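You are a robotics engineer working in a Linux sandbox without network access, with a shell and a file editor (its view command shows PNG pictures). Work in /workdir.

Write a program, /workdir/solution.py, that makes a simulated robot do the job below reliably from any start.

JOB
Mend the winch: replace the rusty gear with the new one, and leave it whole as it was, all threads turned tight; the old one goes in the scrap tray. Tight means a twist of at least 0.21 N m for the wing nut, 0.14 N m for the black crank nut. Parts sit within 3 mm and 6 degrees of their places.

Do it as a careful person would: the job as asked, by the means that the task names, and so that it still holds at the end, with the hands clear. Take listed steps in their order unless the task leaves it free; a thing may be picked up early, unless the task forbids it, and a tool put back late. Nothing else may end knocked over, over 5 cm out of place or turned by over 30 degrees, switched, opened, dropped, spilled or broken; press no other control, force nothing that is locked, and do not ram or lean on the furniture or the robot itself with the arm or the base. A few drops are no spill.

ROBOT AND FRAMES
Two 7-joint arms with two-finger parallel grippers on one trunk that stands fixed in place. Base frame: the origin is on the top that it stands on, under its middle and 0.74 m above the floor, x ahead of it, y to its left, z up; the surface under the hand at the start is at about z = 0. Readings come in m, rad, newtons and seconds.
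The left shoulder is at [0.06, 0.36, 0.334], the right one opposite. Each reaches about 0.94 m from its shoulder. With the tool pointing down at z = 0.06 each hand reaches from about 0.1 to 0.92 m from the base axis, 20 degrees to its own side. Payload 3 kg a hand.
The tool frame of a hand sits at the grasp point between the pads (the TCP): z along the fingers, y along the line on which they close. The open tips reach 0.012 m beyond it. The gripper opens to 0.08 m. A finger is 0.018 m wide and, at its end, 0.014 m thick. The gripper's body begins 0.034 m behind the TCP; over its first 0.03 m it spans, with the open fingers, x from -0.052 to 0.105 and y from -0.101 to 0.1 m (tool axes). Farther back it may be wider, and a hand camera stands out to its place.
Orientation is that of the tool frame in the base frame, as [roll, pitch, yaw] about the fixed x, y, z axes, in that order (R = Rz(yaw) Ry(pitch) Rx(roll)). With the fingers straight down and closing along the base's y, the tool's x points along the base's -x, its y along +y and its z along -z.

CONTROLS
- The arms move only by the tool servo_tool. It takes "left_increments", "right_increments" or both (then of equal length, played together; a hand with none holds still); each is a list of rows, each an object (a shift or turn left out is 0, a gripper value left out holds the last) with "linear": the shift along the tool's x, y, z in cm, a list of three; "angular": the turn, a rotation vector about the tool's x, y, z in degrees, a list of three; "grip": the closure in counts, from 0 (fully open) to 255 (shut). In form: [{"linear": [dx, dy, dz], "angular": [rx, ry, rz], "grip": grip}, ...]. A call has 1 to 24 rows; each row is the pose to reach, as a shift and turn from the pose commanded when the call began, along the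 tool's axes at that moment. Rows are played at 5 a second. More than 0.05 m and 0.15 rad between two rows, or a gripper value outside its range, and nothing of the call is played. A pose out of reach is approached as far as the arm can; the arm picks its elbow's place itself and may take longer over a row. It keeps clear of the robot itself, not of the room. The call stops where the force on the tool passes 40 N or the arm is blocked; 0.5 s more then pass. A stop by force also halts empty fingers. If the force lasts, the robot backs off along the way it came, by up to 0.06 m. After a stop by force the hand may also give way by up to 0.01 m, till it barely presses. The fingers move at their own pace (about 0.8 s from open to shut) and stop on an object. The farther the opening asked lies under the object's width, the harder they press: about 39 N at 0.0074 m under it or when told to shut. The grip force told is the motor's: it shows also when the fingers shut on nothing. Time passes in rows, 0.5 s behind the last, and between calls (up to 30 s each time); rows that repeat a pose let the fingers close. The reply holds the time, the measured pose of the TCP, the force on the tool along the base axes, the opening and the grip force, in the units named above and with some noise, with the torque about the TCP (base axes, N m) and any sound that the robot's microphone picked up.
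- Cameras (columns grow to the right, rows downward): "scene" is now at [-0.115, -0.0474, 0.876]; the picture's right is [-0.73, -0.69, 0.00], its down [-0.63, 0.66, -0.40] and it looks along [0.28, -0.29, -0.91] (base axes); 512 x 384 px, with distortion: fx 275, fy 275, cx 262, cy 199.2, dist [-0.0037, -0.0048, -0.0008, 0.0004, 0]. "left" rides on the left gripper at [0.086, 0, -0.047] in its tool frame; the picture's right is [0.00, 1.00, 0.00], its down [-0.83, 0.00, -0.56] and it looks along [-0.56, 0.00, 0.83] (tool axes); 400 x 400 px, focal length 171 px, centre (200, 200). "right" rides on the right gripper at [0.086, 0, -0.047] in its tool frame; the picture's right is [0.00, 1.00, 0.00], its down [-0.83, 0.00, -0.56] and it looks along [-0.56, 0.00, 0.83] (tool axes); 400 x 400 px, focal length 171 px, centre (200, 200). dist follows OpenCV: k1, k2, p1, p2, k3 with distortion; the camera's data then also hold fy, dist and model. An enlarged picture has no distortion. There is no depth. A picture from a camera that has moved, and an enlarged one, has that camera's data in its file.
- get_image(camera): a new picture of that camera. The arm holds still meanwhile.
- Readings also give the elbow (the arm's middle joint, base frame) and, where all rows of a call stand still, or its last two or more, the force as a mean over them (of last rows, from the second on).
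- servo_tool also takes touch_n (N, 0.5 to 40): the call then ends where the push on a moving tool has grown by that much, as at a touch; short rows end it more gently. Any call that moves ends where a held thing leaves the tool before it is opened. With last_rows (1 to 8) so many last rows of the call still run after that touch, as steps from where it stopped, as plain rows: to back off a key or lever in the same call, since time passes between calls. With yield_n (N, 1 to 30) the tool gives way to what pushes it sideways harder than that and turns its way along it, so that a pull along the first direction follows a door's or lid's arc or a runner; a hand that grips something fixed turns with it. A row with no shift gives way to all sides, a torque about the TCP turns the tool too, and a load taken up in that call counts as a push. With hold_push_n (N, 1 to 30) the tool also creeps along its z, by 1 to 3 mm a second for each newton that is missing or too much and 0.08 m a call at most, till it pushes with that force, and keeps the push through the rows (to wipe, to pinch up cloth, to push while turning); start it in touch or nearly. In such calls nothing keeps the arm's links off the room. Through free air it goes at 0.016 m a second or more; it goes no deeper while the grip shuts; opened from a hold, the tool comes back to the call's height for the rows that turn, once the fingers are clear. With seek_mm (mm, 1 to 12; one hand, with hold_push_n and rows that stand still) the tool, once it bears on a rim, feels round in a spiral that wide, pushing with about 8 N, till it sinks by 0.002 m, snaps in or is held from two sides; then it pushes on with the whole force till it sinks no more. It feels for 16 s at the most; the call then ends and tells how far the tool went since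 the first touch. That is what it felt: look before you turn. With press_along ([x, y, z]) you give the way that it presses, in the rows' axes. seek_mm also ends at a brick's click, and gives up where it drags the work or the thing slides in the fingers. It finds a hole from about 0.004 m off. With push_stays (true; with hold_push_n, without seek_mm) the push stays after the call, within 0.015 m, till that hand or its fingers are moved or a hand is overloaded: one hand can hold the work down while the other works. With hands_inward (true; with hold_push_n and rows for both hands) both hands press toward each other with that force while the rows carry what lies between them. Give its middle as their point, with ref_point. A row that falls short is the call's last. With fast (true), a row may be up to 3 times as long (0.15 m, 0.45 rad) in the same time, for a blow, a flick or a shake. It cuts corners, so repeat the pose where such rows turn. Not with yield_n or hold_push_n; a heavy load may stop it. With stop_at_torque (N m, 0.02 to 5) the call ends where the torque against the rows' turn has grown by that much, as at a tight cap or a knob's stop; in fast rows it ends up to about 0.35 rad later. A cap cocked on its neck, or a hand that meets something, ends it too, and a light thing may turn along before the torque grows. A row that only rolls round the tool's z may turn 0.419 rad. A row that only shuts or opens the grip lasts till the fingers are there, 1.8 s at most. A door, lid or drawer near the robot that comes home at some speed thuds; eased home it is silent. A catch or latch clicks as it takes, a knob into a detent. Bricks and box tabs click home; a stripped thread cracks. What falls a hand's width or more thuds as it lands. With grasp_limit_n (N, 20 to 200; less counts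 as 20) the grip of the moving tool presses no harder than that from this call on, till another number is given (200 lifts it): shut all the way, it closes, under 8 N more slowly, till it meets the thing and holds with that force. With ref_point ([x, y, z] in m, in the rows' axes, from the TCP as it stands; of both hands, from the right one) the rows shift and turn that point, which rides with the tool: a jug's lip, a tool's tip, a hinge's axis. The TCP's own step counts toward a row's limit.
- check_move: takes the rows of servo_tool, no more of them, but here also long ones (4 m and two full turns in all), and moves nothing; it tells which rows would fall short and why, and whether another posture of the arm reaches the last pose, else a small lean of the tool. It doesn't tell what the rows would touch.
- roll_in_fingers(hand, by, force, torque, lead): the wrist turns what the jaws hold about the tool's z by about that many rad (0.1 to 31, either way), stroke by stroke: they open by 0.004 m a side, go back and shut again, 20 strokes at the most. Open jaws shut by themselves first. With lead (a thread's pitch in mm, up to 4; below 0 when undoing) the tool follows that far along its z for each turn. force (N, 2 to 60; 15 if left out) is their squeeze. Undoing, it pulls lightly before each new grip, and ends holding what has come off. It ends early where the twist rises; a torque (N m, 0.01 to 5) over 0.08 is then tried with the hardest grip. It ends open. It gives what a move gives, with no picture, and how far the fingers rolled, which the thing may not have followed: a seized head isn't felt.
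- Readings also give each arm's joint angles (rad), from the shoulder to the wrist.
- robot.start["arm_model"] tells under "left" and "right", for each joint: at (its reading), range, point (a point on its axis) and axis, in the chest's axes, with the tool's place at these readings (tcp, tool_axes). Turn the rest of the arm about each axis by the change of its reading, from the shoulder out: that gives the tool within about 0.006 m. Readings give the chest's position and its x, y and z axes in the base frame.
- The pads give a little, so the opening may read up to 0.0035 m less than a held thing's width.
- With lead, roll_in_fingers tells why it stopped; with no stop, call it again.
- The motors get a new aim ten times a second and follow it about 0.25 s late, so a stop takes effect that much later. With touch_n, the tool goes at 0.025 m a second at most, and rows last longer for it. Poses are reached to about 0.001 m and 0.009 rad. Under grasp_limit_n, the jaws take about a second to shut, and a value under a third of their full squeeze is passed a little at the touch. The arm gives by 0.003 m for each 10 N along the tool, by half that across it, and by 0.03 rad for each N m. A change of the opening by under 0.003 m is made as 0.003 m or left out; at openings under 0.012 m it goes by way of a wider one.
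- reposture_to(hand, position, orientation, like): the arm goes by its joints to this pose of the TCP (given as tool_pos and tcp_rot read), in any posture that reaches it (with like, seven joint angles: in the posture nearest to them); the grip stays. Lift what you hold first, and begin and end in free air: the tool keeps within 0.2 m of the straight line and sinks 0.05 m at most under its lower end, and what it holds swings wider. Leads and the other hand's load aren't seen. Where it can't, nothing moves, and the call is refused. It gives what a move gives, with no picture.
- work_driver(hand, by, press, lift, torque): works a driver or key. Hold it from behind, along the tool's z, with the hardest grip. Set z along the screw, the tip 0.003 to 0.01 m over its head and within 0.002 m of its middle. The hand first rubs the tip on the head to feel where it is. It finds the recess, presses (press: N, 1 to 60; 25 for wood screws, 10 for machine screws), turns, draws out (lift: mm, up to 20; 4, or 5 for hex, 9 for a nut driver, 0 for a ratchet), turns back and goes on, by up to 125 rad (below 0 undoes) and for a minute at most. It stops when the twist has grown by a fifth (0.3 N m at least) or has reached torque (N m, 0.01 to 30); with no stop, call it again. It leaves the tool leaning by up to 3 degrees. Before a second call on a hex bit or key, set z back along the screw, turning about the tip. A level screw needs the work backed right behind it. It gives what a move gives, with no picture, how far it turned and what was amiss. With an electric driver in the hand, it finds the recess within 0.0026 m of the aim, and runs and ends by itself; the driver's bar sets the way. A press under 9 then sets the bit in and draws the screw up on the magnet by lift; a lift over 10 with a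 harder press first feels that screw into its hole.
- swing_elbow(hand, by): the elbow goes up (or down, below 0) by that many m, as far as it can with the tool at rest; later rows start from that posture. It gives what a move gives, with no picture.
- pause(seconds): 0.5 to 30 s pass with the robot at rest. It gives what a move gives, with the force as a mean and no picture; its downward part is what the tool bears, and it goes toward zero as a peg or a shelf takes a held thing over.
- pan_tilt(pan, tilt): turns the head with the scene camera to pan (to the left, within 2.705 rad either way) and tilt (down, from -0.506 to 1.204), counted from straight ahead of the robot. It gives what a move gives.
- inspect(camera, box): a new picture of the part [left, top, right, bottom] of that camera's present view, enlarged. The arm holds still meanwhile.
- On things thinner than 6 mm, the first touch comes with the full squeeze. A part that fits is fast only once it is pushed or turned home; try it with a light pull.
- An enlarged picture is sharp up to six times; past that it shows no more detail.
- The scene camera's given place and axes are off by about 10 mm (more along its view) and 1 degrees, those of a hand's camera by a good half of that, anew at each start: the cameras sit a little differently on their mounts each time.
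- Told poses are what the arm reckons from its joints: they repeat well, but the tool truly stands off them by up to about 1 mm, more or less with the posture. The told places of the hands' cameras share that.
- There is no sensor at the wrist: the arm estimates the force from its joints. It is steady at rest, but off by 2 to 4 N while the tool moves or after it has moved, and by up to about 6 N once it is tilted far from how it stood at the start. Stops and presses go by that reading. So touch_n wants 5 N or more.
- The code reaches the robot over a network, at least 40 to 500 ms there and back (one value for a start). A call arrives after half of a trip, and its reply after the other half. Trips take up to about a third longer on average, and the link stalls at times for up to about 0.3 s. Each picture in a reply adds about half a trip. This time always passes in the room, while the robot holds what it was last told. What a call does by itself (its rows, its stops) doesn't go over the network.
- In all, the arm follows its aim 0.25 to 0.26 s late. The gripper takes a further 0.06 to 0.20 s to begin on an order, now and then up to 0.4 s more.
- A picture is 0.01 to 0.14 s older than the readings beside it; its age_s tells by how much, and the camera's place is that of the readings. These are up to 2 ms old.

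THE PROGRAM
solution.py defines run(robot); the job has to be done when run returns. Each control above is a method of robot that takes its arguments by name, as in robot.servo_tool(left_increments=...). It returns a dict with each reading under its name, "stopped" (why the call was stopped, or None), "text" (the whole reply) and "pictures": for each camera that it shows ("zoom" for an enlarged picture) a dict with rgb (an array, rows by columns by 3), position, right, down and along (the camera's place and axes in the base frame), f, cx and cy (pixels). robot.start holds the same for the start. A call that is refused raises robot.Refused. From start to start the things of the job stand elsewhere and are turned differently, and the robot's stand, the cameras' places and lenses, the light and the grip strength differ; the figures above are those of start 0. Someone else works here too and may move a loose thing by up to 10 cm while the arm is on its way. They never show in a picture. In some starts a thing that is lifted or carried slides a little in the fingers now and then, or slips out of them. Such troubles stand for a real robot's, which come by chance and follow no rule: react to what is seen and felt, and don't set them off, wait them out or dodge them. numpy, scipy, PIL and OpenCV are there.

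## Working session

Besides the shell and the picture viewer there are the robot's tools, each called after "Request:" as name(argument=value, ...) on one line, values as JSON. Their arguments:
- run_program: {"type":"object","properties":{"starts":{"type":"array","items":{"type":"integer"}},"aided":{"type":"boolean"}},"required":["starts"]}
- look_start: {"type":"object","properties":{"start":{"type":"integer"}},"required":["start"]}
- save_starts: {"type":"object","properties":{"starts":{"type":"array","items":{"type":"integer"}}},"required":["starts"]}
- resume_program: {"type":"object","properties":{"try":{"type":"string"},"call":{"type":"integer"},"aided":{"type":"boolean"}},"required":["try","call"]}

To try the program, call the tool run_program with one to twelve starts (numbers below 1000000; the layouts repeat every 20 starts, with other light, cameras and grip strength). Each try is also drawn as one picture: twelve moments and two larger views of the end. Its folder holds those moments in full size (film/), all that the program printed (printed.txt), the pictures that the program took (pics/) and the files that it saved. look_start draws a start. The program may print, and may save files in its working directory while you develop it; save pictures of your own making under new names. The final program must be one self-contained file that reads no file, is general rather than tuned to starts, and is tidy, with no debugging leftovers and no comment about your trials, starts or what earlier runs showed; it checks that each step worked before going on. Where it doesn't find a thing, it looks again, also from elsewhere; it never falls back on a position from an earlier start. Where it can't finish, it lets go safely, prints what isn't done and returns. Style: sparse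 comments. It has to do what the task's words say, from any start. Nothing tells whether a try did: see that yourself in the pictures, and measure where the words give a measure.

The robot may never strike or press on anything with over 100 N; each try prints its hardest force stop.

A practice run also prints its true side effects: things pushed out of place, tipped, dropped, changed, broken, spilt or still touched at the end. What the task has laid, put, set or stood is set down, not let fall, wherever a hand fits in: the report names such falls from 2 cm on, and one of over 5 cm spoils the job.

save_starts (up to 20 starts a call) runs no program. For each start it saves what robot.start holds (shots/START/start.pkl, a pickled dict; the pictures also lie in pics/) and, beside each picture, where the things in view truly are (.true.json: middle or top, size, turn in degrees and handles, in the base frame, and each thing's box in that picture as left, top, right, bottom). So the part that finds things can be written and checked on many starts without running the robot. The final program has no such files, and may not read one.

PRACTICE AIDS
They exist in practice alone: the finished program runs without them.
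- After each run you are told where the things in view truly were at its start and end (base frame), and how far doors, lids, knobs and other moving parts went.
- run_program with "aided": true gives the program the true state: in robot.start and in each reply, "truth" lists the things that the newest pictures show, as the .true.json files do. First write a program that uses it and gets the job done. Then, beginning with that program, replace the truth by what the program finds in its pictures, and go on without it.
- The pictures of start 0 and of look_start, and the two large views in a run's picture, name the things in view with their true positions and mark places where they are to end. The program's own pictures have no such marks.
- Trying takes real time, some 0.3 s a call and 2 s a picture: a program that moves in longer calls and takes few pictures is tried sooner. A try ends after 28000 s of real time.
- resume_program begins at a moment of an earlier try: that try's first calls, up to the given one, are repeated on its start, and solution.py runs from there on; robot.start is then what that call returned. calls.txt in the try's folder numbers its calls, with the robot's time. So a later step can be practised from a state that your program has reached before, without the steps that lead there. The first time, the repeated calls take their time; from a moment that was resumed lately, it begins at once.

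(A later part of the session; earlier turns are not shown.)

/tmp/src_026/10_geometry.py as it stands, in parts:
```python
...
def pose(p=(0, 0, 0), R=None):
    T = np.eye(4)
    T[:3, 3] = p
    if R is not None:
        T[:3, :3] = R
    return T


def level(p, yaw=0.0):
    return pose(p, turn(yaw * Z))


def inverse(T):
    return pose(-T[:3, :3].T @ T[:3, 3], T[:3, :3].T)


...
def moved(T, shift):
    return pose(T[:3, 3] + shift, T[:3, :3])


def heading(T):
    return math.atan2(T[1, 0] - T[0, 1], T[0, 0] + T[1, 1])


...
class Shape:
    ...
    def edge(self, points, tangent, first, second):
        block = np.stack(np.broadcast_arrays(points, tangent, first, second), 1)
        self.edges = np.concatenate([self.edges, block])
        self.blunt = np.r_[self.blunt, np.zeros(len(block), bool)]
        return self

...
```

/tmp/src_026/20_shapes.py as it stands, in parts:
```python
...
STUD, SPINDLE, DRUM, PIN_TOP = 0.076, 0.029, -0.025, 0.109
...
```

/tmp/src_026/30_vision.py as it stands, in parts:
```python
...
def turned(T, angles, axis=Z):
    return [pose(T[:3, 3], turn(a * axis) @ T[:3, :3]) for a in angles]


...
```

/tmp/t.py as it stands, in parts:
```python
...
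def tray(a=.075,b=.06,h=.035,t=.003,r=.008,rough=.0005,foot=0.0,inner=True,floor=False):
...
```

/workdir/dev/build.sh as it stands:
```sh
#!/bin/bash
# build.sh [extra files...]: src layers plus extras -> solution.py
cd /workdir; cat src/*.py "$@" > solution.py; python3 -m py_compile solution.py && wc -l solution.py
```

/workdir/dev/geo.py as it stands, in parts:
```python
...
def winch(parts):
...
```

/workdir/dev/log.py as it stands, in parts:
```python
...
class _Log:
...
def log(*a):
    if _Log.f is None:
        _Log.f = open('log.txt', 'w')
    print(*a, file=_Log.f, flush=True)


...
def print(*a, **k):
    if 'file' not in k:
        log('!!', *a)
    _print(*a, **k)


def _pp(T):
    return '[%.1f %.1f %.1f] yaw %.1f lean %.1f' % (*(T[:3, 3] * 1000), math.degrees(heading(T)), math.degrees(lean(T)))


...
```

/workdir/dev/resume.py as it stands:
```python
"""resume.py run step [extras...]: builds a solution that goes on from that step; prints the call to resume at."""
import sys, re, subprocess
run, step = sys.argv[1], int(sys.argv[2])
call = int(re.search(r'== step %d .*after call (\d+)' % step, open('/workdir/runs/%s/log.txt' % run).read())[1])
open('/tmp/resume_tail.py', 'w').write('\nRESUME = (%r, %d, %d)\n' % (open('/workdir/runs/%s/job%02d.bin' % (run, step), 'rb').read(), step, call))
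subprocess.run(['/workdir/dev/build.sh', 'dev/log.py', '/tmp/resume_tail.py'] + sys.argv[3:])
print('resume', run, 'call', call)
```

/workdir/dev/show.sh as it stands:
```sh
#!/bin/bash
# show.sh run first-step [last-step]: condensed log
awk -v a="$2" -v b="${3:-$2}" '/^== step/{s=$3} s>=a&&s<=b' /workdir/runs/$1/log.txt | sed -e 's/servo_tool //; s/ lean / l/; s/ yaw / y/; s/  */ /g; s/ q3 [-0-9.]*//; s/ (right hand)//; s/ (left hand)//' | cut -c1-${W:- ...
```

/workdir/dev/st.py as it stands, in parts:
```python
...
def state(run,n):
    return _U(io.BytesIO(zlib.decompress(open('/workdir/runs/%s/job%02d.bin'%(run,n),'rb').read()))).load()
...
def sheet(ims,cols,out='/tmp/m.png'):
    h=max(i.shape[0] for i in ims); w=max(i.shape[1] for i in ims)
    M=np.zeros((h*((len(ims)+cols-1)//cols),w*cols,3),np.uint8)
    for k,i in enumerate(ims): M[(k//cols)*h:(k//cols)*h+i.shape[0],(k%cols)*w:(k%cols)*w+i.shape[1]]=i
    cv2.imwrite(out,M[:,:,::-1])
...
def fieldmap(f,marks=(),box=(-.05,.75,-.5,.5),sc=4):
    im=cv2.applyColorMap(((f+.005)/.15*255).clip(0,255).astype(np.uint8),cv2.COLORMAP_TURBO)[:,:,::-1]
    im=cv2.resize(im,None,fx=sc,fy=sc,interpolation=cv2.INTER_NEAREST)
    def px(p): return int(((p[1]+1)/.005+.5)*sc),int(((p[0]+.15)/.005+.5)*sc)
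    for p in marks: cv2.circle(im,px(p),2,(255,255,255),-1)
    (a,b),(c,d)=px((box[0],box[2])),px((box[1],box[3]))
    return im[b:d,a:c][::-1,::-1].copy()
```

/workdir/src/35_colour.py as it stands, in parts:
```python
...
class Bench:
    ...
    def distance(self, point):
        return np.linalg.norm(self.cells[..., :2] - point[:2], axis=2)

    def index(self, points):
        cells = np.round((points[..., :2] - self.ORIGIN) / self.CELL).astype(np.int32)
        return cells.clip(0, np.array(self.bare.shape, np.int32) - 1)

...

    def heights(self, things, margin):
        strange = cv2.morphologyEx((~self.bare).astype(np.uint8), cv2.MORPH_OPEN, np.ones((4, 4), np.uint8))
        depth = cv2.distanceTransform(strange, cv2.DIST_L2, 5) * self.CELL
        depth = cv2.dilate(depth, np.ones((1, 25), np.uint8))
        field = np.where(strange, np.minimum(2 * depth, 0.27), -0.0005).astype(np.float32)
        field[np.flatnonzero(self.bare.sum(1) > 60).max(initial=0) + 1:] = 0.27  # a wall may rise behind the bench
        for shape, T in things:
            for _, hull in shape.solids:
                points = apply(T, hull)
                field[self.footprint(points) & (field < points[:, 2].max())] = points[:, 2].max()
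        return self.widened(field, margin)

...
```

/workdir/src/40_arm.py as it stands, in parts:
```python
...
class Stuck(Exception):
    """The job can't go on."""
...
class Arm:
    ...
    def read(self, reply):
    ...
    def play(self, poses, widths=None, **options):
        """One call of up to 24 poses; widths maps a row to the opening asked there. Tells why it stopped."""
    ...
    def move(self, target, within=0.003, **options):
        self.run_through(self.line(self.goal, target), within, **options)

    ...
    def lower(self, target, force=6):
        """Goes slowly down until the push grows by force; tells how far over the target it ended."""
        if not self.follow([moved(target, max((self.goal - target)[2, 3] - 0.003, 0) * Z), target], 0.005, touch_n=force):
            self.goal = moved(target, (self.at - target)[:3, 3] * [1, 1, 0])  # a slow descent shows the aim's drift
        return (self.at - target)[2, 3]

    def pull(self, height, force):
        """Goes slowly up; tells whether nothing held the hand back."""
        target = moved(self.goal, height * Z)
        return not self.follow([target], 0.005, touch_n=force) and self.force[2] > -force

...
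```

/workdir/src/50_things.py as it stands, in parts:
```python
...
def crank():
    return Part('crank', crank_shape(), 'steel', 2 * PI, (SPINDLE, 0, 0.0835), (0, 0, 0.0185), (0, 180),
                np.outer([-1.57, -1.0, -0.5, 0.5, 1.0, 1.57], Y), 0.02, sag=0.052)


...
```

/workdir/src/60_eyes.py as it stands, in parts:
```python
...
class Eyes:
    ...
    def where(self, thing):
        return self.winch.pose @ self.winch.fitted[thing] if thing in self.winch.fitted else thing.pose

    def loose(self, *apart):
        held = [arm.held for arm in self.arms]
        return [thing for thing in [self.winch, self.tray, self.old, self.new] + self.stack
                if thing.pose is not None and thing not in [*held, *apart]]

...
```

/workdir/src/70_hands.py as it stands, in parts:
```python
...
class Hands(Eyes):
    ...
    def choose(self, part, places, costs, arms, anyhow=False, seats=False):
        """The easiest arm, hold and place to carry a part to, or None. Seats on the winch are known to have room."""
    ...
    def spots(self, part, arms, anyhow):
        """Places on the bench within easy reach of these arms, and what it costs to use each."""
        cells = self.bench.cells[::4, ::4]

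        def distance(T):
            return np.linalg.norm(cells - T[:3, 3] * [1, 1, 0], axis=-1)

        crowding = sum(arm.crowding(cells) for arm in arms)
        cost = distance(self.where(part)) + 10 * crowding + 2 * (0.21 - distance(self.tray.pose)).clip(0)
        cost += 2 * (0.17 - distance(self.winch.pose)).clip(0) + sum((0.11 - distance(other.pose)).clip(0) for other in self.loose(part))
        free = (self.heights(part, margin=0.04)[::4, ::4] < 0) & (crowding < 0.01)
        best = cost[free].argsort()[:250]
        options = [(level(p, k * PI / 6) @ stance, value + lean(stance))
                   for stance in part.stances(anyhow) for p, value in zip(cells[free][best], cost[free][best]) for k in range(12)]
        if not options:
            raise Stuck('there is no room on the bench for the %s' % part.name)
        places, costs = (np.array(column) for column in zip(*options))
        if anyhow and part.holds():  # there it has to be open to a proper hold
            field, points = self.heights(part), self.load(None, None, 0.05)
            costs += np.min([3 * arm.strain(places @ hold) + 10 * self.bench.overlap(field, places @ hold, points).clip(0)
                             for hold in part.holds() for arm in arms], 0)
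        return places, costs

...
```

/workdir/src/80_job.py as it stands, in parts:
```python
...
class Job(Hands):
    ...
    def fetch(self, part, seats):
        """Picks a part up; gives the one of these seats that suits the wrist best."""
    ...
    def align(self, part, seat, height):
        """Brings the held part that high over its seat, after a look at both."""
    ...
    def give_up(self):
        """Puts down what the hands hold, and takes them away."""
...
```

View /tmp/m.png

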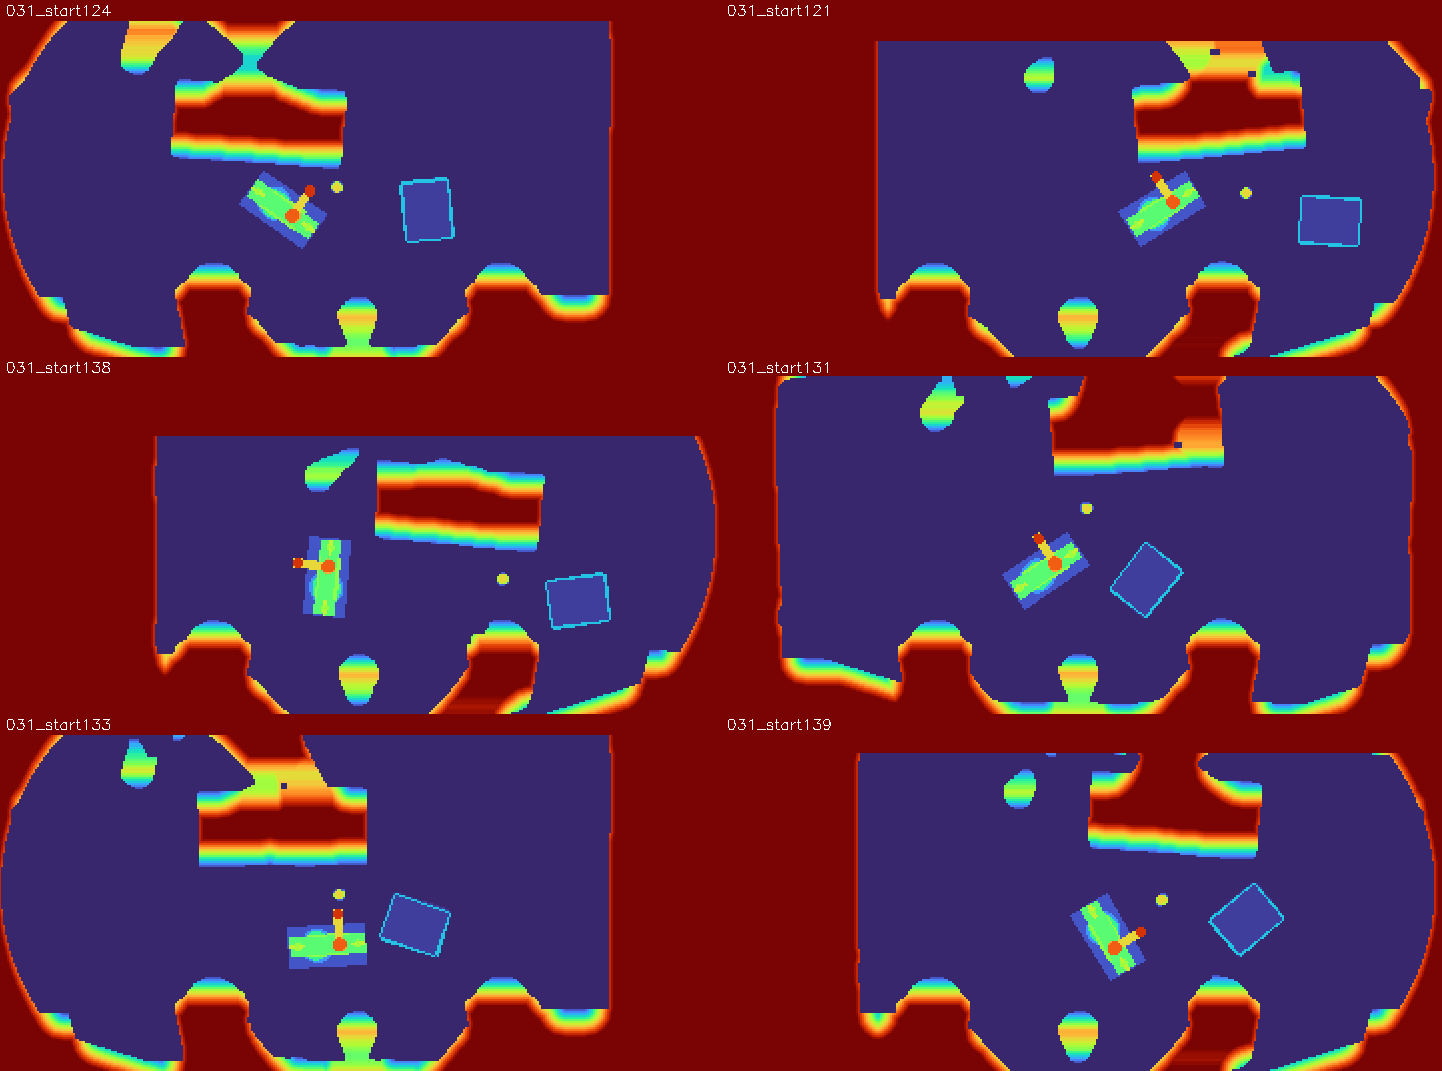

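```bash
cd /workdir && cat > /tmp/f2.py <<'EOF'
import sys; sys.path.insert(0,'/workdir/dev')
from st import *
for d in sorted(glob.glob('/workdir/runs/03*')+glob.glob('/workdir/runs/02[4-6]*')):
    run=os.path.basename(d)
    try: job=state(run,2)
    except Exception as e: continue
    b=job.bench
    strange = cv2.morphologyEx((~b.bare).astype(np.uint8), cv2.MORPH_OPEN, np.ones((4, 4), np.uint8))
    n,lab,st,mid=cv2.connectedComponentsWithStats(strange)
    out=[]
    for k in range(1,n):
        if st[k,4]<8000: out.append('(%.2f,%.2f %dx%d)'%(mid[k,1]*.005-.15,mid[k,0]*.005-1,st[k,3]*.5,st[k,2]*.5))
    print(run,'back %.2f'%(np.flatnonzero(b.bare.sum(1) > 60).max()*.005-.15),'winch (%.2f,%.2f)'%tuple(job.winch.pose[:2,3]),' '.join(out))
EOF
python3 /tmp/f2.py
```

```text
025_start10 back 0.74 winch (0.34,0.05) 
025_start12 back 0.74 winch (0.24,0.02) 
025_start16 back 0.73 winch (0.31,0.08) 
025_start21 back 0.68 winch (0.26,-0.23) (-0.01,0.01 13x10) (0.60,0.10 10x8)
025_start23 back 0.74 winch (0.29,0.17) 
025_start5 back 0.74 winch (0.34,0.20) (0.66,0.56 12x8)
026_start102 back 0.74 winch (0.31,-0.32) (0.65,0.15 10x7)
026_start105 back 0.74 winch (0.34,0.19) (0.66,0.56 12x9) (0.77,0.59 5x14)
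026_start107 back 0.74 winch (0.32,0.11) 
026_start110 back 0.74 winch (0.34,0.05) 
026_start112 back 0.73 winch (0.24,0.02) 
026_start116 back 0.74 winch (0.30,0.07) 
030_start120 back 0.74 winch (0.20,-0.17) (0.65,0.15 10x8)
030_start126 back 0.74 winch (0.21,-0.20) (0.65,0.15 10x7)
030_start127 back 0.73 winch (0.32,0.11) 
030_start129 back 0.68 winch (0.29,0.09) (-0.01,0.01 13x9)
030_start135 back 0.74 winch (0.25,-0.12) (0.65,0.20 10x7)
030_start138 back 0.59 winch (0.12,-0.14) (-0.13,-0.08 4x6) (-0.14,0.09 3x4) (-0.02,0.00 12x9) (0.42,-0.25 23x42) (0.51,0.08 11x14)
031_start121 back 0.68 winch (0.26,-0.23) (-0.01,0.01 13x10) (0.60,0.10 9x7)
031_start123 back 0.73 winch (0.29,0.16) (0.66,0.56 12x9)
031_start124 back 0.73 winch (0.26,0.21) 
031_start128 back 0.69 winch (0.32,-0.21) (-0.01,0.01 13x10) (0.61,0.15 11x11)
031_start131 back 0.74 winch (0.24,0.12) 
031_start133 back 0.73 winch (0.21,0.09) (0.66,0.55 12x9)
031_start134 back 0.74 winch (0.28,0.26) (0.66,0.56 12x9) (0.77,0.58 5x13)
031_start137 back 0.73 winch (0.30,0.18) 
031_start138 back 0.59 winch (0.12,-0.14) (-0.14,-0.07 4x6) (-0.14,0.09 2x3) (-0.01,0.00 13x10) (0.42,-0.25 23x42) (0.51,0.08 11x13)
031_start139 back 0.69 winch (0.20,-0.07) (-0.01,0.01 13x10) (0.60,0.15 10x8)
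```

```bash
cd /workdir && W=150 dev/show.sh 031_start131 12 | tail -42 | grep -v '^ T'; echo; W=170 dev/show.sh 031_start131 14 | grep -v "T winch\|T wing\|T scrap\|T rusty\|T black" | sed -n 18,62p
```

```text
 #397 right=15 t832 [215.0 151.4 86.5] y-151.7 l0.4 f[1. 0. 1.] tq -0.10 w 13.3 q7 -2.23 q2 0.40 ey -0.18
 #398 right=12 stop_=0.45 t835 [215.2 150.4 85.3] y-0.5 l0.3 f[-1. 0. 1.] tq -0.05 w 13.6 q7 1.02 q2 0.43 ey -0.16
 #399 right=15 t839 [214.9 151.0 85.6] y-151.7 l0.2 f[0. 0. 1.] tq -0.04 w 13.3 q7 -2.25 q2 0.39 ey -0.18
 #400 right=12 stop_=0.45 t842 [215.4 150.5 85.1] y-0.6 l0.2 f[ 0. -0. 1.] tq -0.21 w 13.6 q7 1.01 q2 0.44 ey -0.16
 #401 right=15 t846 [214.9 151.1 85.6] y-151.6 l0.1 f[ 0. -1. 2.] tq -0.04 w 13.3 q7 -2.27 q2 0.39 ey -0.18
 #402 right=12 stop_=0.45 t850 [215.2 150.3 84.5] y-0.9 l0.3 f[1. 0. 0.] tq -0.02 w 13.6 q7 0.98 q2 0.45 ey -0.15
 #403 right=15 t854 [215.1 151.2 84.8] y-151.9 l0.1 f[ 0. -2. 1.] tq 0.00 w 13.3 q7 -2.27 q2 0.39 ey -0.18
 #404 right=12 stop_=0.45 t857 [215.5 150.5 84.3] y-0.7 l0.1 f[2. 0. 0.] tq 0.01 w 13.6 q7 0.97 q2 0.46 ey -0.15
 #405 right=15 t860 [214.8 151.0 84.2] y-151.8 l0.1 f[-0. 0. 2.] tq -0.02 w 13.3 q7 -2.31 q2 0.39 ey -0.17
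 #406 right=12 stop_=0.45 t864 [215.2 150.4 83.6] y-1.0 l0.2 f[-0. -3. 2.] tq -0.10 w 13.9 q7 0.94 q2 0.47 ey -0.15
 #407 right=15 t868 [214.9 150.9 84.1] y-151.6 l0.2 f[ 0. -1. 1.] tq -0.07 w 13.3 q7 -2.33 q2 0.39 ey -0.17
 #408 right=12 stop_=0.45 t871 [215.3 150.5 83.1] y-1.0 l0.3 f[ 0. -2. 1.] tq -0.13 w 13.6 q7 0.92 q2 0.48 ey -0.15
 #409 right=15 t875 [214.8 150.7 83.3] y-151.8 l0.3 f[-1. 0. 1.] tq -0.07 w 13.3 q7 -2.35 q2 0.39 ey -0.17
 #410 right=12 stop_=0.45 t878 [215.2 150.5 82.2] y-0.8 l0.2 f[-0. -3. 2.] tq 0.01 w 13.9 q7 0.89 q2 0.50 ey -0.15
 #411 right=15 t882 [215.3 151.0 83.1] y-151.7 l0.1 f[-0. -0. 1.] tq 0.09 w 13.3 q7 -2.37 q2 0.39 ey -0.17
 #412 right=11 stop_=0.45 t885 [214.8 150.4 81.9] y16.7 l0.3 f[ 0. -0. 0.] tq 0.01 w 13.6 q7 0.61 q2 0.49 ey -0.15
 #413 right=6 stop_=0.45 t887 [215.6 150.3 81.9] y-1.0 l0.2 f[ 1. -0. 0.] tq -0.13 w 14.3 q7 0.87 q2 0.51 ey -0.15
 > twist wing nut
 #415 right=1 t890 [214.2 150.4 81.8] y-1.4 l0.2 f[0. 0. 0.] tq -0.15 w 19.0 q7 0.88 q2 0.51 ey -0.15
 twist 0.00 at -1
 #417 right=1 t892 [214.4 150.0 81.7] y-1.3 l0.1 f[ 0. -3. -1.] tq -0.08 w 12.2 q7 0.88 q2 0.51 ey -0.15
 #418 right=15 t896 [215.1 150.6 82.7] y-152.7 l0.1 f[-1. 0. 1.] tq -0.08 w 14.6 q7 -2.37 q2 0.39 ey -0.17
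 #419 right=14 stop_=0.45 t900 [215.7 150.1 81.9] y161.5 l0.2 f[ 3. -2. 1.] tq 0.12 w 13.9 q7 -1.65 q2 0.40 ey -0.16
 > twist wing nut
 #421 right=1 t902 [214.4 151.1 82.0] y160.7 l0.2 f[0. 1. 0.] tq 0.02 w 19.0 q7 -1.64 q2 0.40 ey -0.16
 twist 0.15 at -19
 #423 right=1 t906 [215.0 151.1 83.0] y161.2 l0.4 f[ 0. 0. -0.] tq -0.28 w 14.3 q7 -1.65 q2 0.40 ey -0.17 STOP row 1: the held thing left the tool; th
 #424 right=4 stop_=0.45 t908 [214.6 150.2 81.9] y150.3 l0.3 f[0. 0. 1.] tq -0.08 w 13.9 q7 -1.47 q2 0.41 ey -0.16 STOP row 4: the torque grew by the 
 #425 right=2 stop_=0.45 t910 [214.3 149.9 81.5] y146.7 l0.2 f[1. 0. 0.] tq -0.14 w 13.9 q7 -1.42 q2 0.41 ey -0.16
 > twist wing nut
 #427 right=1 t912 [214.5 149.9 81.4] y146.7 l0.2 f[1. 0. 0.] tq -0.14 w 19.0 q7 -1.42 q2 0.41 ey -0.16
 twist -0.01 at -33
 #429 right=1 t914 [214.5 149.9 81.4] y146.7 l0.2 f[1. 0. 0.] tq -0.15 w 13.9 q7 -1.42 q2 0.41 ey -0.16
 #430 right=6 stop_=0.45 t917 [214.4 149.9 81.9] y134.6 l0.2 f[ 1. -0. -0.] tq 0.23 w 14.3 q7 -1.22 q2 0.41 ey -0.16 STOP row 6: the torque grew by th
 #431 right=2 stop_=0.45 t918 [214.2 150.0 81.9] y132.2 l0.1 f[ 2. 0. -1.] tq 0.69 w 11.9 q7 -1.18 q2 0.41 ey -0.16
 > twist wing nut
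 #433 right=1 t921 [215.1 150.0 81.8] y130.6 l0.2 f[ 0. 0. -1.] tq -0.09 w 19.0 q7 -1.16 q2 0.41 ey -0.16
 twist 0.75 at -48
 #435 right=1 t923 [214.9 150.2 112.7] y130.6 l0.2 f[-1. -0. 0.] tq -0.16 w 19.0 q7 -1.13 q2 0.34 ey -0.18

 #525 right=4 touch=12 t1116 [392.4 198.6 35.6] y90.0 l0.3 f[-0. 0. -2.] tq -0.33 w 32.3 q7 -0.79 q2 0.79 ey -0.09
 > align crank 0.0275
 #526 right=9 t1119 [270.9 63.5 150.9] y122.8 l0.3 f[ 1. 1. -0.] tq -0.16 w 32.3 q7 -1.10 q2 0.10 ey -0.25
 #528 inspect camer=right box=[75, 71, 305, 301]
 match n2462 [255.4 86.0 0.0] y-57.3 l0.0 q 0.67 (0.7s)
 #529 right=1 t1122 [269.9 62.2 151.4] y122.2 l0.1 f[ 1. 0. -0.] tq 0.01 w 32.3 q7 -1.07 q2 0.10 ey -0.26
 > trace_held right
 #531 inspect camer=right box=[0, 132, 268, 400]
 nominal q 0.69 [269.1 63.6 133.1] y-57.6 l0.3
 match n440 [269.0 63.8 133.0] y-57.6 l0.3 q 0.70 (0.2s)
 hold [1.4 -0.0 17.9] y180.0 l0.1 slid False change [0. 0. 0.] [0. 0. 0.] world [269.2 63.3 133.1] yaw -57.8 lean 0.2
 #532 right=3 touch=6 t1126 [270.7 62.2 138.7] y122.2 l0.1 f[0. 0. 0.] tq -0.02 w 32.3 q7 -1.09 q2 0.13 ey -0.24
 #533 right=3 touch=6 t1127 [271.4 60.1 128.4] y122.2 l0.1 f[0. 0. 0.] tq 0.07 w 32.3 q7 -1.11 q2 0.16 ey -0.24
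 #534 right=7 touch=6 t1129 [271.6 61.2 116.9] y122.2 l0.1 f[-0. 1. 1.] tq 0.03 w 32.3 q7 -1.13 q2 0.19 ey -0.23 STOP row 4: touch; line
 > wiggle crank 0.0006
 #535 right=24 hold_=5 t1134 [272.3 60.5 116.8] y122.1 l0.2 f[ 0. -0. 4.] tq -0.16 w 32.3 q7 -1.13 q2 0.19 ey -0.23
 #536 right=1 t1136 [272.2 60.3 117.2] y122.1 l0.2 f[ 1. 0. -0.] tq -0.13 w 32.3 q7 -1.13 q2 0.19 ey -0.23
 #537 right=5 touch=6 t1137 [272.4 60.9 116.7] y122.1 l0.2 f[1. 0. 1.] tq -0.14 w 32.3 q7 -1.13 q2 0.19 ey -0.23 STOP row 2: touch; line
 T new gear [0.271, 0.061, 0.056] y-118.0 t0 z0.012
 > wiggle crank 0.0010
 #538 right=24 hold_=5 t1142 [271.9 60.8 116.7] y122.1 l0.2 f[-1. 1. 4.] tq -0.20 w 32.3 q7 -1.13 q2 0.19 ey -0.23
 #539 right=1 t1143 [271.9 60.6 117.1] y122.1 l0.2 f[-1. 1. -0.] tq -0.21 w 32.3 q7 -1.12 q2 0.19 ey -0.23
 #540 right=5 touch=6 t1145 [271.9 60.8 116.6] y122.1 l0.2 f[0. 1. 1.] tq -0.13 w 32.3 q7 -1.12 q2 0.19 ey -0.23 STOP row 2: touch; line
 T new gear [0.271, 0.062, 0.056] y-118.0 t0 z0.012
 > wiggle crank 0.0015
 #541 right=24 hold_=5 t1150 [272.0 61.5 116.5] y122.1 l0.2 f[-0. -0. 4.] tq -0.06 w 32.3 q7 -1.11 q2 0.19 ey -0.23
 #542 right=1 t1152 [271.8 61.3 116.8] y122.1 l0.1 f[ 1. -0. -1.] tq -0.18 w 32.3 q7 -1.10 q2 0.19 ey -0.23
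 #543 right=5 touch=6 t1153 [272.0 61.7 116.5] y122.2 l0.1 f[ 1. -0. 0.] tq -0.18 w 32.3 q7 -1.10 q2 0.19 ey -0.23 STOP row 2: touch; line
 T new gear [0.271, 0.062, 0.056] y-116.0 t0 z0.012
 > wiggle crank 0.0015
 #544 right=24 hold_=5 t1158 [272.4 61.8 116.3] y122.3 l0.3 f[-0. 1. 4.] tq -0.13 w 32.3 q7 -1.10 q2 0.19 ey -0.23
 #545 right=1 t1160 [272.2 61.2 116.8] y122.3 l0.3 f[ 0. 1. -1.] tq -0.14 w 32.3 q7 -1.10 q2 0.18 ey -0.23
 #546 right=4 touch=6 t1161 [272.3 61.9 116.4] y122.3 l0.3 f[0. 1. 1.] tq -0.08 w 32.3 q7 -1.10 q2 0.19 ey -0.23 STOP row 2: touch; line
 T new gear [0.271, 0.062, 0.056] y-118.0 t0 z0.012
 > wiggle crank 0.0025
!! Trying again: row 11 steps farther than a row can; nothing moved
 > recover
 > lift right crank
 #547 right=6 touch=12 t1163 [272.7 60.9 145.0] y122.3 l0.3 f[ 0. 1. -2.] tq -0.18 w 32.3 q7 -1.07 q2 0.11 ey -0.25
 > choose crank 
 plan ('right', '[1.4 -0.0 17.9] y180.0 l0.1', '[271.0 61.6 83.5] yaw -57.1 lean 0.0')
 > align crank 0.0275
 #548 right=1 t1164 [272.4 59.8 150.3] y122.9 l0.4 f[ 1. 1. -2.] tq -0.13 w 32.3 q7 -1.07 q2 0.09 ey -0.26
 #550 inspect camer=right box=[80, 76, 307, 303]
 match n2462 [255.5 86.2 0.0] y-57.3 l0.0 q 0.70 (0.9s)
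```

```bash
cd /workdir && python3 - <<'EOF'
import re
p='src/35_colour.py'; s=open(p).read()
old=s[s.index("    def heights(self, things, margin):"):s.index("        for shape, T in things:")]
new='''    def strange(self):
        return cv2.morphologyEx((~self.bare).astype(np.uint8), cv2.MORPH_OPEN, np.ones((4, 4), np.uint8))

    def back(self):
        return np.flatnonzero(self.bare.sum(1) > 60).max(initial=0)

    def elbow_room(self):
        """How far each place is from the unknown things before the robot, and from what may lie along the back edge."""
        clutter = self.strange() * (self.cells[..., 0] > 0.2)
        clutter[max(self.back() - 20, 0):] = 1
        return cv2.distanceTransform(1 - clutter, cv2.DIST_L2, 5) * self.CELL

    def heights(self, things, margin):
        strange = self.strange()
        depth = cv2.dilate(cv2.distanceTransform(strange, cv2.DIST_L2, 5), np.ones((1, 25), np.uint8))
        behind = np.cumsum(strange * (self.cells[..., 0] > 0.2), 0)  # a thing may lean back over bare wood
        field = (2 * self.CELL * np.maximum(depth * strange, behind) - 0.0005).clip(None, 0.27).astype(np.float32)
        field[self.back() + 1:] = 0.27  # a wall may rise behind the bench
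'''
s=s.replace(old,new); open(p,'w').write(s)
p='src/70_hands.py'; s=open(p).read()
old=s[s.index("        cost = distance(self.where(part)) + 10 * crowding"):s.index("        free = (self.heights(part, margin=0.04)")]
new='''        apart = [(self.tray.pose, 0.21, 2), (self.winch.pose, 0.17, 2)] + [(other.pose, 0.11, 1) for other in self.loose(part)]
        apart += [(arm.home, 0.25, 2) for arm in self.arms if arm not in arms]
        cost = sum(weight * (gap - distance(T)).clip(0) for T, gap, weight in apart)
        cost += 0.4 * distance(self.where(part)) + 10 * crowding + 2 * (0.13 - self.bench.elbow_room()[::4, ::4]).clip(0)
'''
s=s.replace(old,new); open(p,'w').write(s)
EOF
cat > /tmp/f3.py <<'EOF'
import sys,time; sys.path.insert(0,'/workdir/dev')
from st import *
ims=[]
for run in sys.argv[1:]:
    job=state(run,4)
    job.feasible=lambda *a: True
    arm=job.arm; out=[]
    for part in job.stack[::-1]:
        t=time.time()
        plan=job.choose(part,*job.spots(part,[arm],False),[arm])
        if not plan: out.append('none'); continue
        job.winch.give_up(part); part.pose=plan[2]
        out.append('(%.2f,%.2f)'%tuple(plan[2][:2,3]))
    print(run,arm.side,*out,'%.1fs'%(time.time()-t))
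    f=job.heights(margin=0)
    im=fieldmap(f,[a.home[:3,3] for a in job.arms],box=(-.05,.75,-.75,.75),sc=2)
    cv2.putText(im,run+' '+arm.side,(5,15),0,0.5,(255,255,255))
    ims.append(im)
sheet(ims,3)
EOF
python3 /tmp/f3.py 031_start124 031_start121 031_start138 031_start131 031_start133 031_start139 031_start123 031_start128 031_start134 030_start120 030_start135 026_start102
```

```text
031_start124 right (0.21,0.02) (0.47,-0.10) (0.47,-0.22) (0.41,-0.32) (0.51,-0.32) 0.2s
031_start121 left (0.21,-0.04) (0.33,-0.02) (0.45,0.02) (0.25,0.06) (0.35,0.12) 0.2s
031_start138 right (0.19,-0.08) (0.33,0.22) (0.27,0.20) (0.21,-0.02) (0.35,-0.68) 0.2s
031_start131 right (0.41,0.18) (0.31,0.26) (0.51,0.22) (0.43,0.28) (0.37,-0.32) 0.2s
031_start133 right (0.29,0.22) (0.47,-0.16) (0.43,-0.26) (0.31,0.28) (0.37,-0.36) 0.2s
031_start139 left (0.25,0.10) (0.35,0.06) (0.33,0.18) (0.43,0.12) (0.43,0.24) 0.2s
031_start123 right (0.33,0.32) (0.41,-0.04) (0.45,-0.14) (0.19,0.06) (0.43,-0.26) 0.2s
031_start128 left (0.29,-0.04) (0.17,-0.12) (0.21,0.04) (0.33,0.08) (0.43,0.14) 0.2s
031_start134 right (0.19,0.12) (0.19,0.06) (0.33,0.08) (0.47,-0.18) (0.45,-0.30) 0.2s
030_start120 left (0.33,-0.22) (0.31,0.08) (0.23,0.10) (0.39,0.00) (0.39,-0.14) 0.2s
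030_start135 left (0.33,-0.28) (0.37,0.02) (0.25,0.06) (0.33,0.14) (0.45,0.14) 0.2s
026_start102 left (0.33,-0.08) (0.21,-0.12) (0.25,0.00) (0.37,0.02) (0.31,0.12) 0.2s
```

View /tmp/m.png

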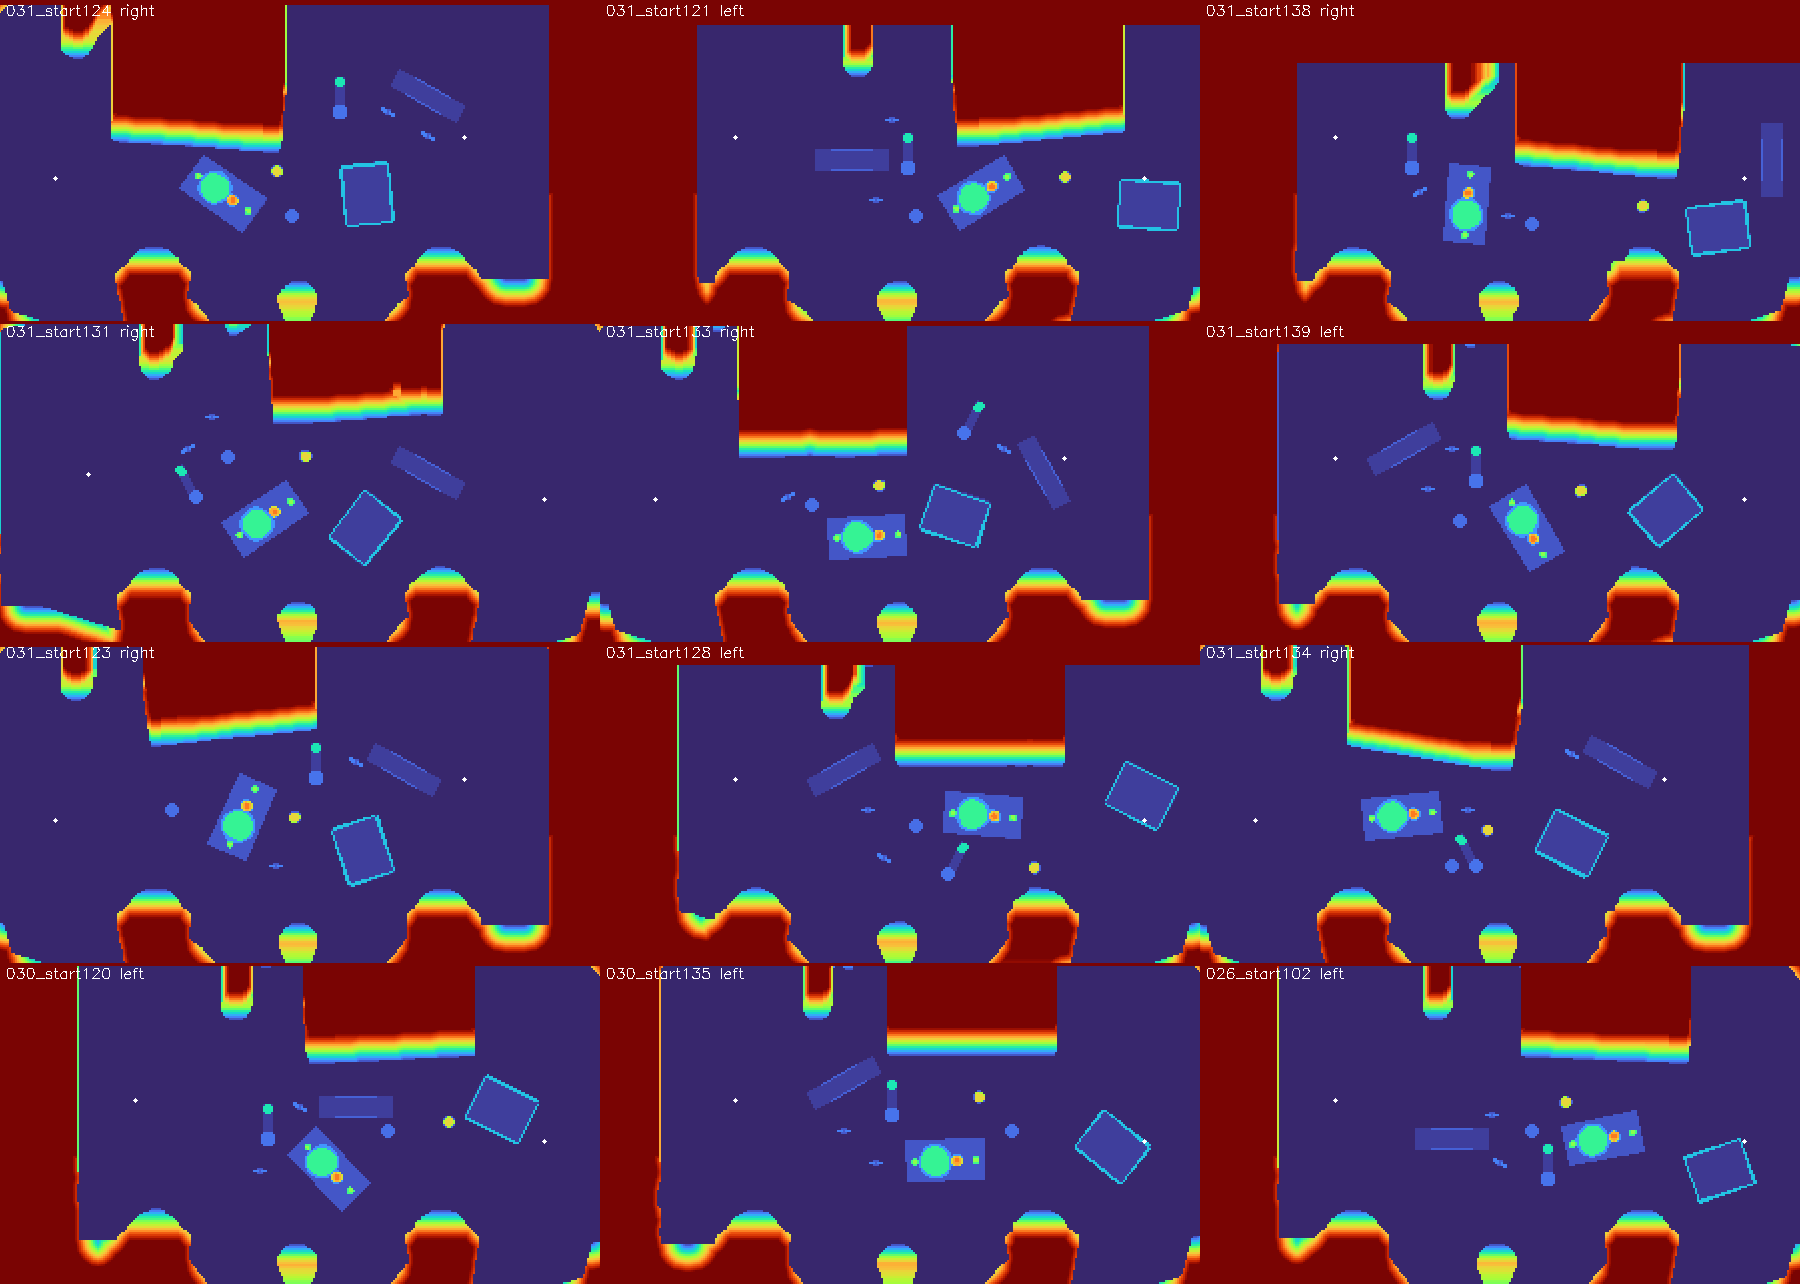

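```bash
cd /workdir && cat > /tmp/x_crank.py <<'EOF'


def _put_on(self, part):
    arm, winch = self.arm, self.winch
    seat = level(part.seat[:3, 3], heading(self.crank.seat))
    seat = self.fetch(part, turned(seat, np.arange(0, 6, part.period)))
    self.align(part, seat, PIN_TOP + 0.002 - seat[2, 3])
    base = winch.pose @ seat
    rng = np.random.default_rng(1)

    def at(off, z):
        return base @ level([off[0], off[1], z], off[2]) @ inverse(part.in_hand)

    def seek(off):
        r = arm.play([arm.goal] * 2, hold_push_n=8, seek_mm=3)
        arm.goal = arm.at
        return (arm.at - at(off, 0))[2, 3] < 0.012

    def hop(off):
        for k in range(1, 30):
            a = 0.0004 * math.sqrt(k) * np.array([math.cos(2.4 * k), math.sin(2.4 * k)])
            o = np.array(off) + [*a, 0.03 * math.sqrt(min(k, 16)) * math.sin(1.7 * k)]
            z = (arm.at - at(o, 0))[2, 3]
            arm.play([at(o, z + 0.0015)] * 2)
            if arm.lower(at(o, 0.008)) < 0.003:
                return k
        return -1

    def scrub(off):
        for k in range(1, 8):
            o = np.array(off) + [0, 0, 0.06 * (k // 2) * (-1) ** k]
            z = (arm.at - at(o, 0))[2, 3]
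            if k > 1:
                arm.play([at(o, z + 0.0015)] * 2)
                if arm.lower(at(o, 0.008)) < 0.003:
                    return k - 0.5
            z = (arm.goal - at(o, 0))[2, 3]
            sizes = np.r_[np.linspace(0.001, 0.003, 21), 0.002, 0, 0]
            arm.play([at(o + [a * math.cos(0.75 * j), a * math.sin(0.75 * j), 0], z) for j, a in enumerate(sizes)], hold_push_n=4)
            arm.goal = moved(arm.goal, (arm.at - arm.goal)[2, 3] * Z)
            if (arm.at - at(o, 0))[2, 3] < 0.0135:
                return k
        return -1

    errs = [(0, 0, 0), (0.001, 0, 0), (0, 0.001, 0), (-0.001, 0, 0), (0, -0.001, 0), (0, 0, 0.08), (0, 0, -0.08), (0.001, 0.001, -0.06), (-0.0015, 0.0005, 0.1)]
    for off in errs:
        for method in (seek, hop, scrub):
            arm.move(at(off, 0.02))
            first = arm.lower(at(off, 0.008)) < 0.003
            t0 = _Log.calls
            res = 'direct' if first else method(off)
            log('EXP', method.__name__, off, res, 'calls', _Log.calls - t0, 'z %.1f' % ((arm.at - at(off, 0))[2, 3] * 1000), 'ended at', _pp(inverse(base) @ arm.at @ part.in_hand))
            if res is not False and res != -1 and (arm.at - at(off, 0))[2, 3] < 0.0135:
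                arm.play([at((0, 0, 0), 0.009)] * 3)
            arm.goal = arm.at
            arm.pull(0.02 - (arm.at - at(off, 0))[2, 3], 12)
    raise Stuck('experiment over')


Job.put_on = _put_on
Job.give_up = lambda self: None
EOF
python3 dev/resume.py 031_start131 14 /tmp/x_crank.py
```

```text
2014 solution.py
resume 031_start131 call 512
```

Request:
resume_program(try="031_start131", call=512, aided=true)

```text
start 131: the program ran to its end; ended at 1923 s after 569 calls; force stops 0; side effects: winch crank is still touched; picture: runs/032_start131/film.png
truly, at the start (base frame, m): winch frame middle [0.236, 0.117, 0.055], turned -56.0 degrees; new gear middle [0.408, -0.019, 0.044], turned -113.0 degrees; winch cover plate middle [0.236, 0.117, 0.06], turned -56.0 degrees; winch crank middle [0.281, 0.113, 0.106], turned -56.0 degrees; wing nut middle [0.194, 0.181, 0.067], turned -56.0 degrees; wing nut middle [0.278, 0.054, 0.067], turned -56.0 degrees; black crank nut middle [0.252, 0.093, 0.108], turned -56.0 degrees; rusty gear middle [0.252, 0.093, 0.056], turned -56.0 degrees; winch scrap top [0.233, -0.161, 0.004], turned -38.0 degrees; leaflet middle [0.592, -0.148, 0.133], turned -86.0 degrees; oil can middle [0.63, 0.38, 0.093], turned -75.0 degrees
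truly, at the end (base frame, m): winch frame middle [0.256, 0.085, 0.055], turned -57.0 degrees; new gear middle [0.272, 0.061, 0.056], turned -118.0 degrees; winch cover plate middle [0.255, 0.086, 0.06], turned -58.0 degrees; winch crank middle [0.301, 0.083, 0.122], turned -52.0 degrees; wing nut middle [0.215, 0.149, 0.067], turned -22.0 degrees; wing nut middle [0.297, 0.021, 0.067], turned -34.0 degrees; black crank nut middle [0.431, 0.081, 0.008], turned -123.0 degrees; rusty gear middle [0.244, -0.15, 0.048], turned -68.0 degrees; winch scrap top [0.233, -0.161, 0.004], turned -38.0 degrees; scrap tray middle [0.233, -0.161, 0.018], turned -38.0 degrees; leaflet middle [0.592, -0.148, 0.133], turned -86.0 degrees; oil can middle [0.63, 0.38, 0.093], turned -75.0 degrees
Trying again: row 1 steps farther than a row can; nothing moved
Trying again: row 1 steps farther than a row can; nothing moved
Trying again: row 1 steps farther than a row can; nothing moved
Trying again: row 1 steps farther than a row can; nothing moved
Trying again: row 1 steps farther than a row can; nothing moved
Trying again: row 1 steps farther than a row can; nothing moved
Trying again: row 1 steps farther than a row can; nothing moved
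Trying again: row 1 steps farther than a row can; nothing moved
Stopped: too many setbacks. Not done: fit the crank, fit the black nut, put the winch back, clear the hands.
steps 14
```

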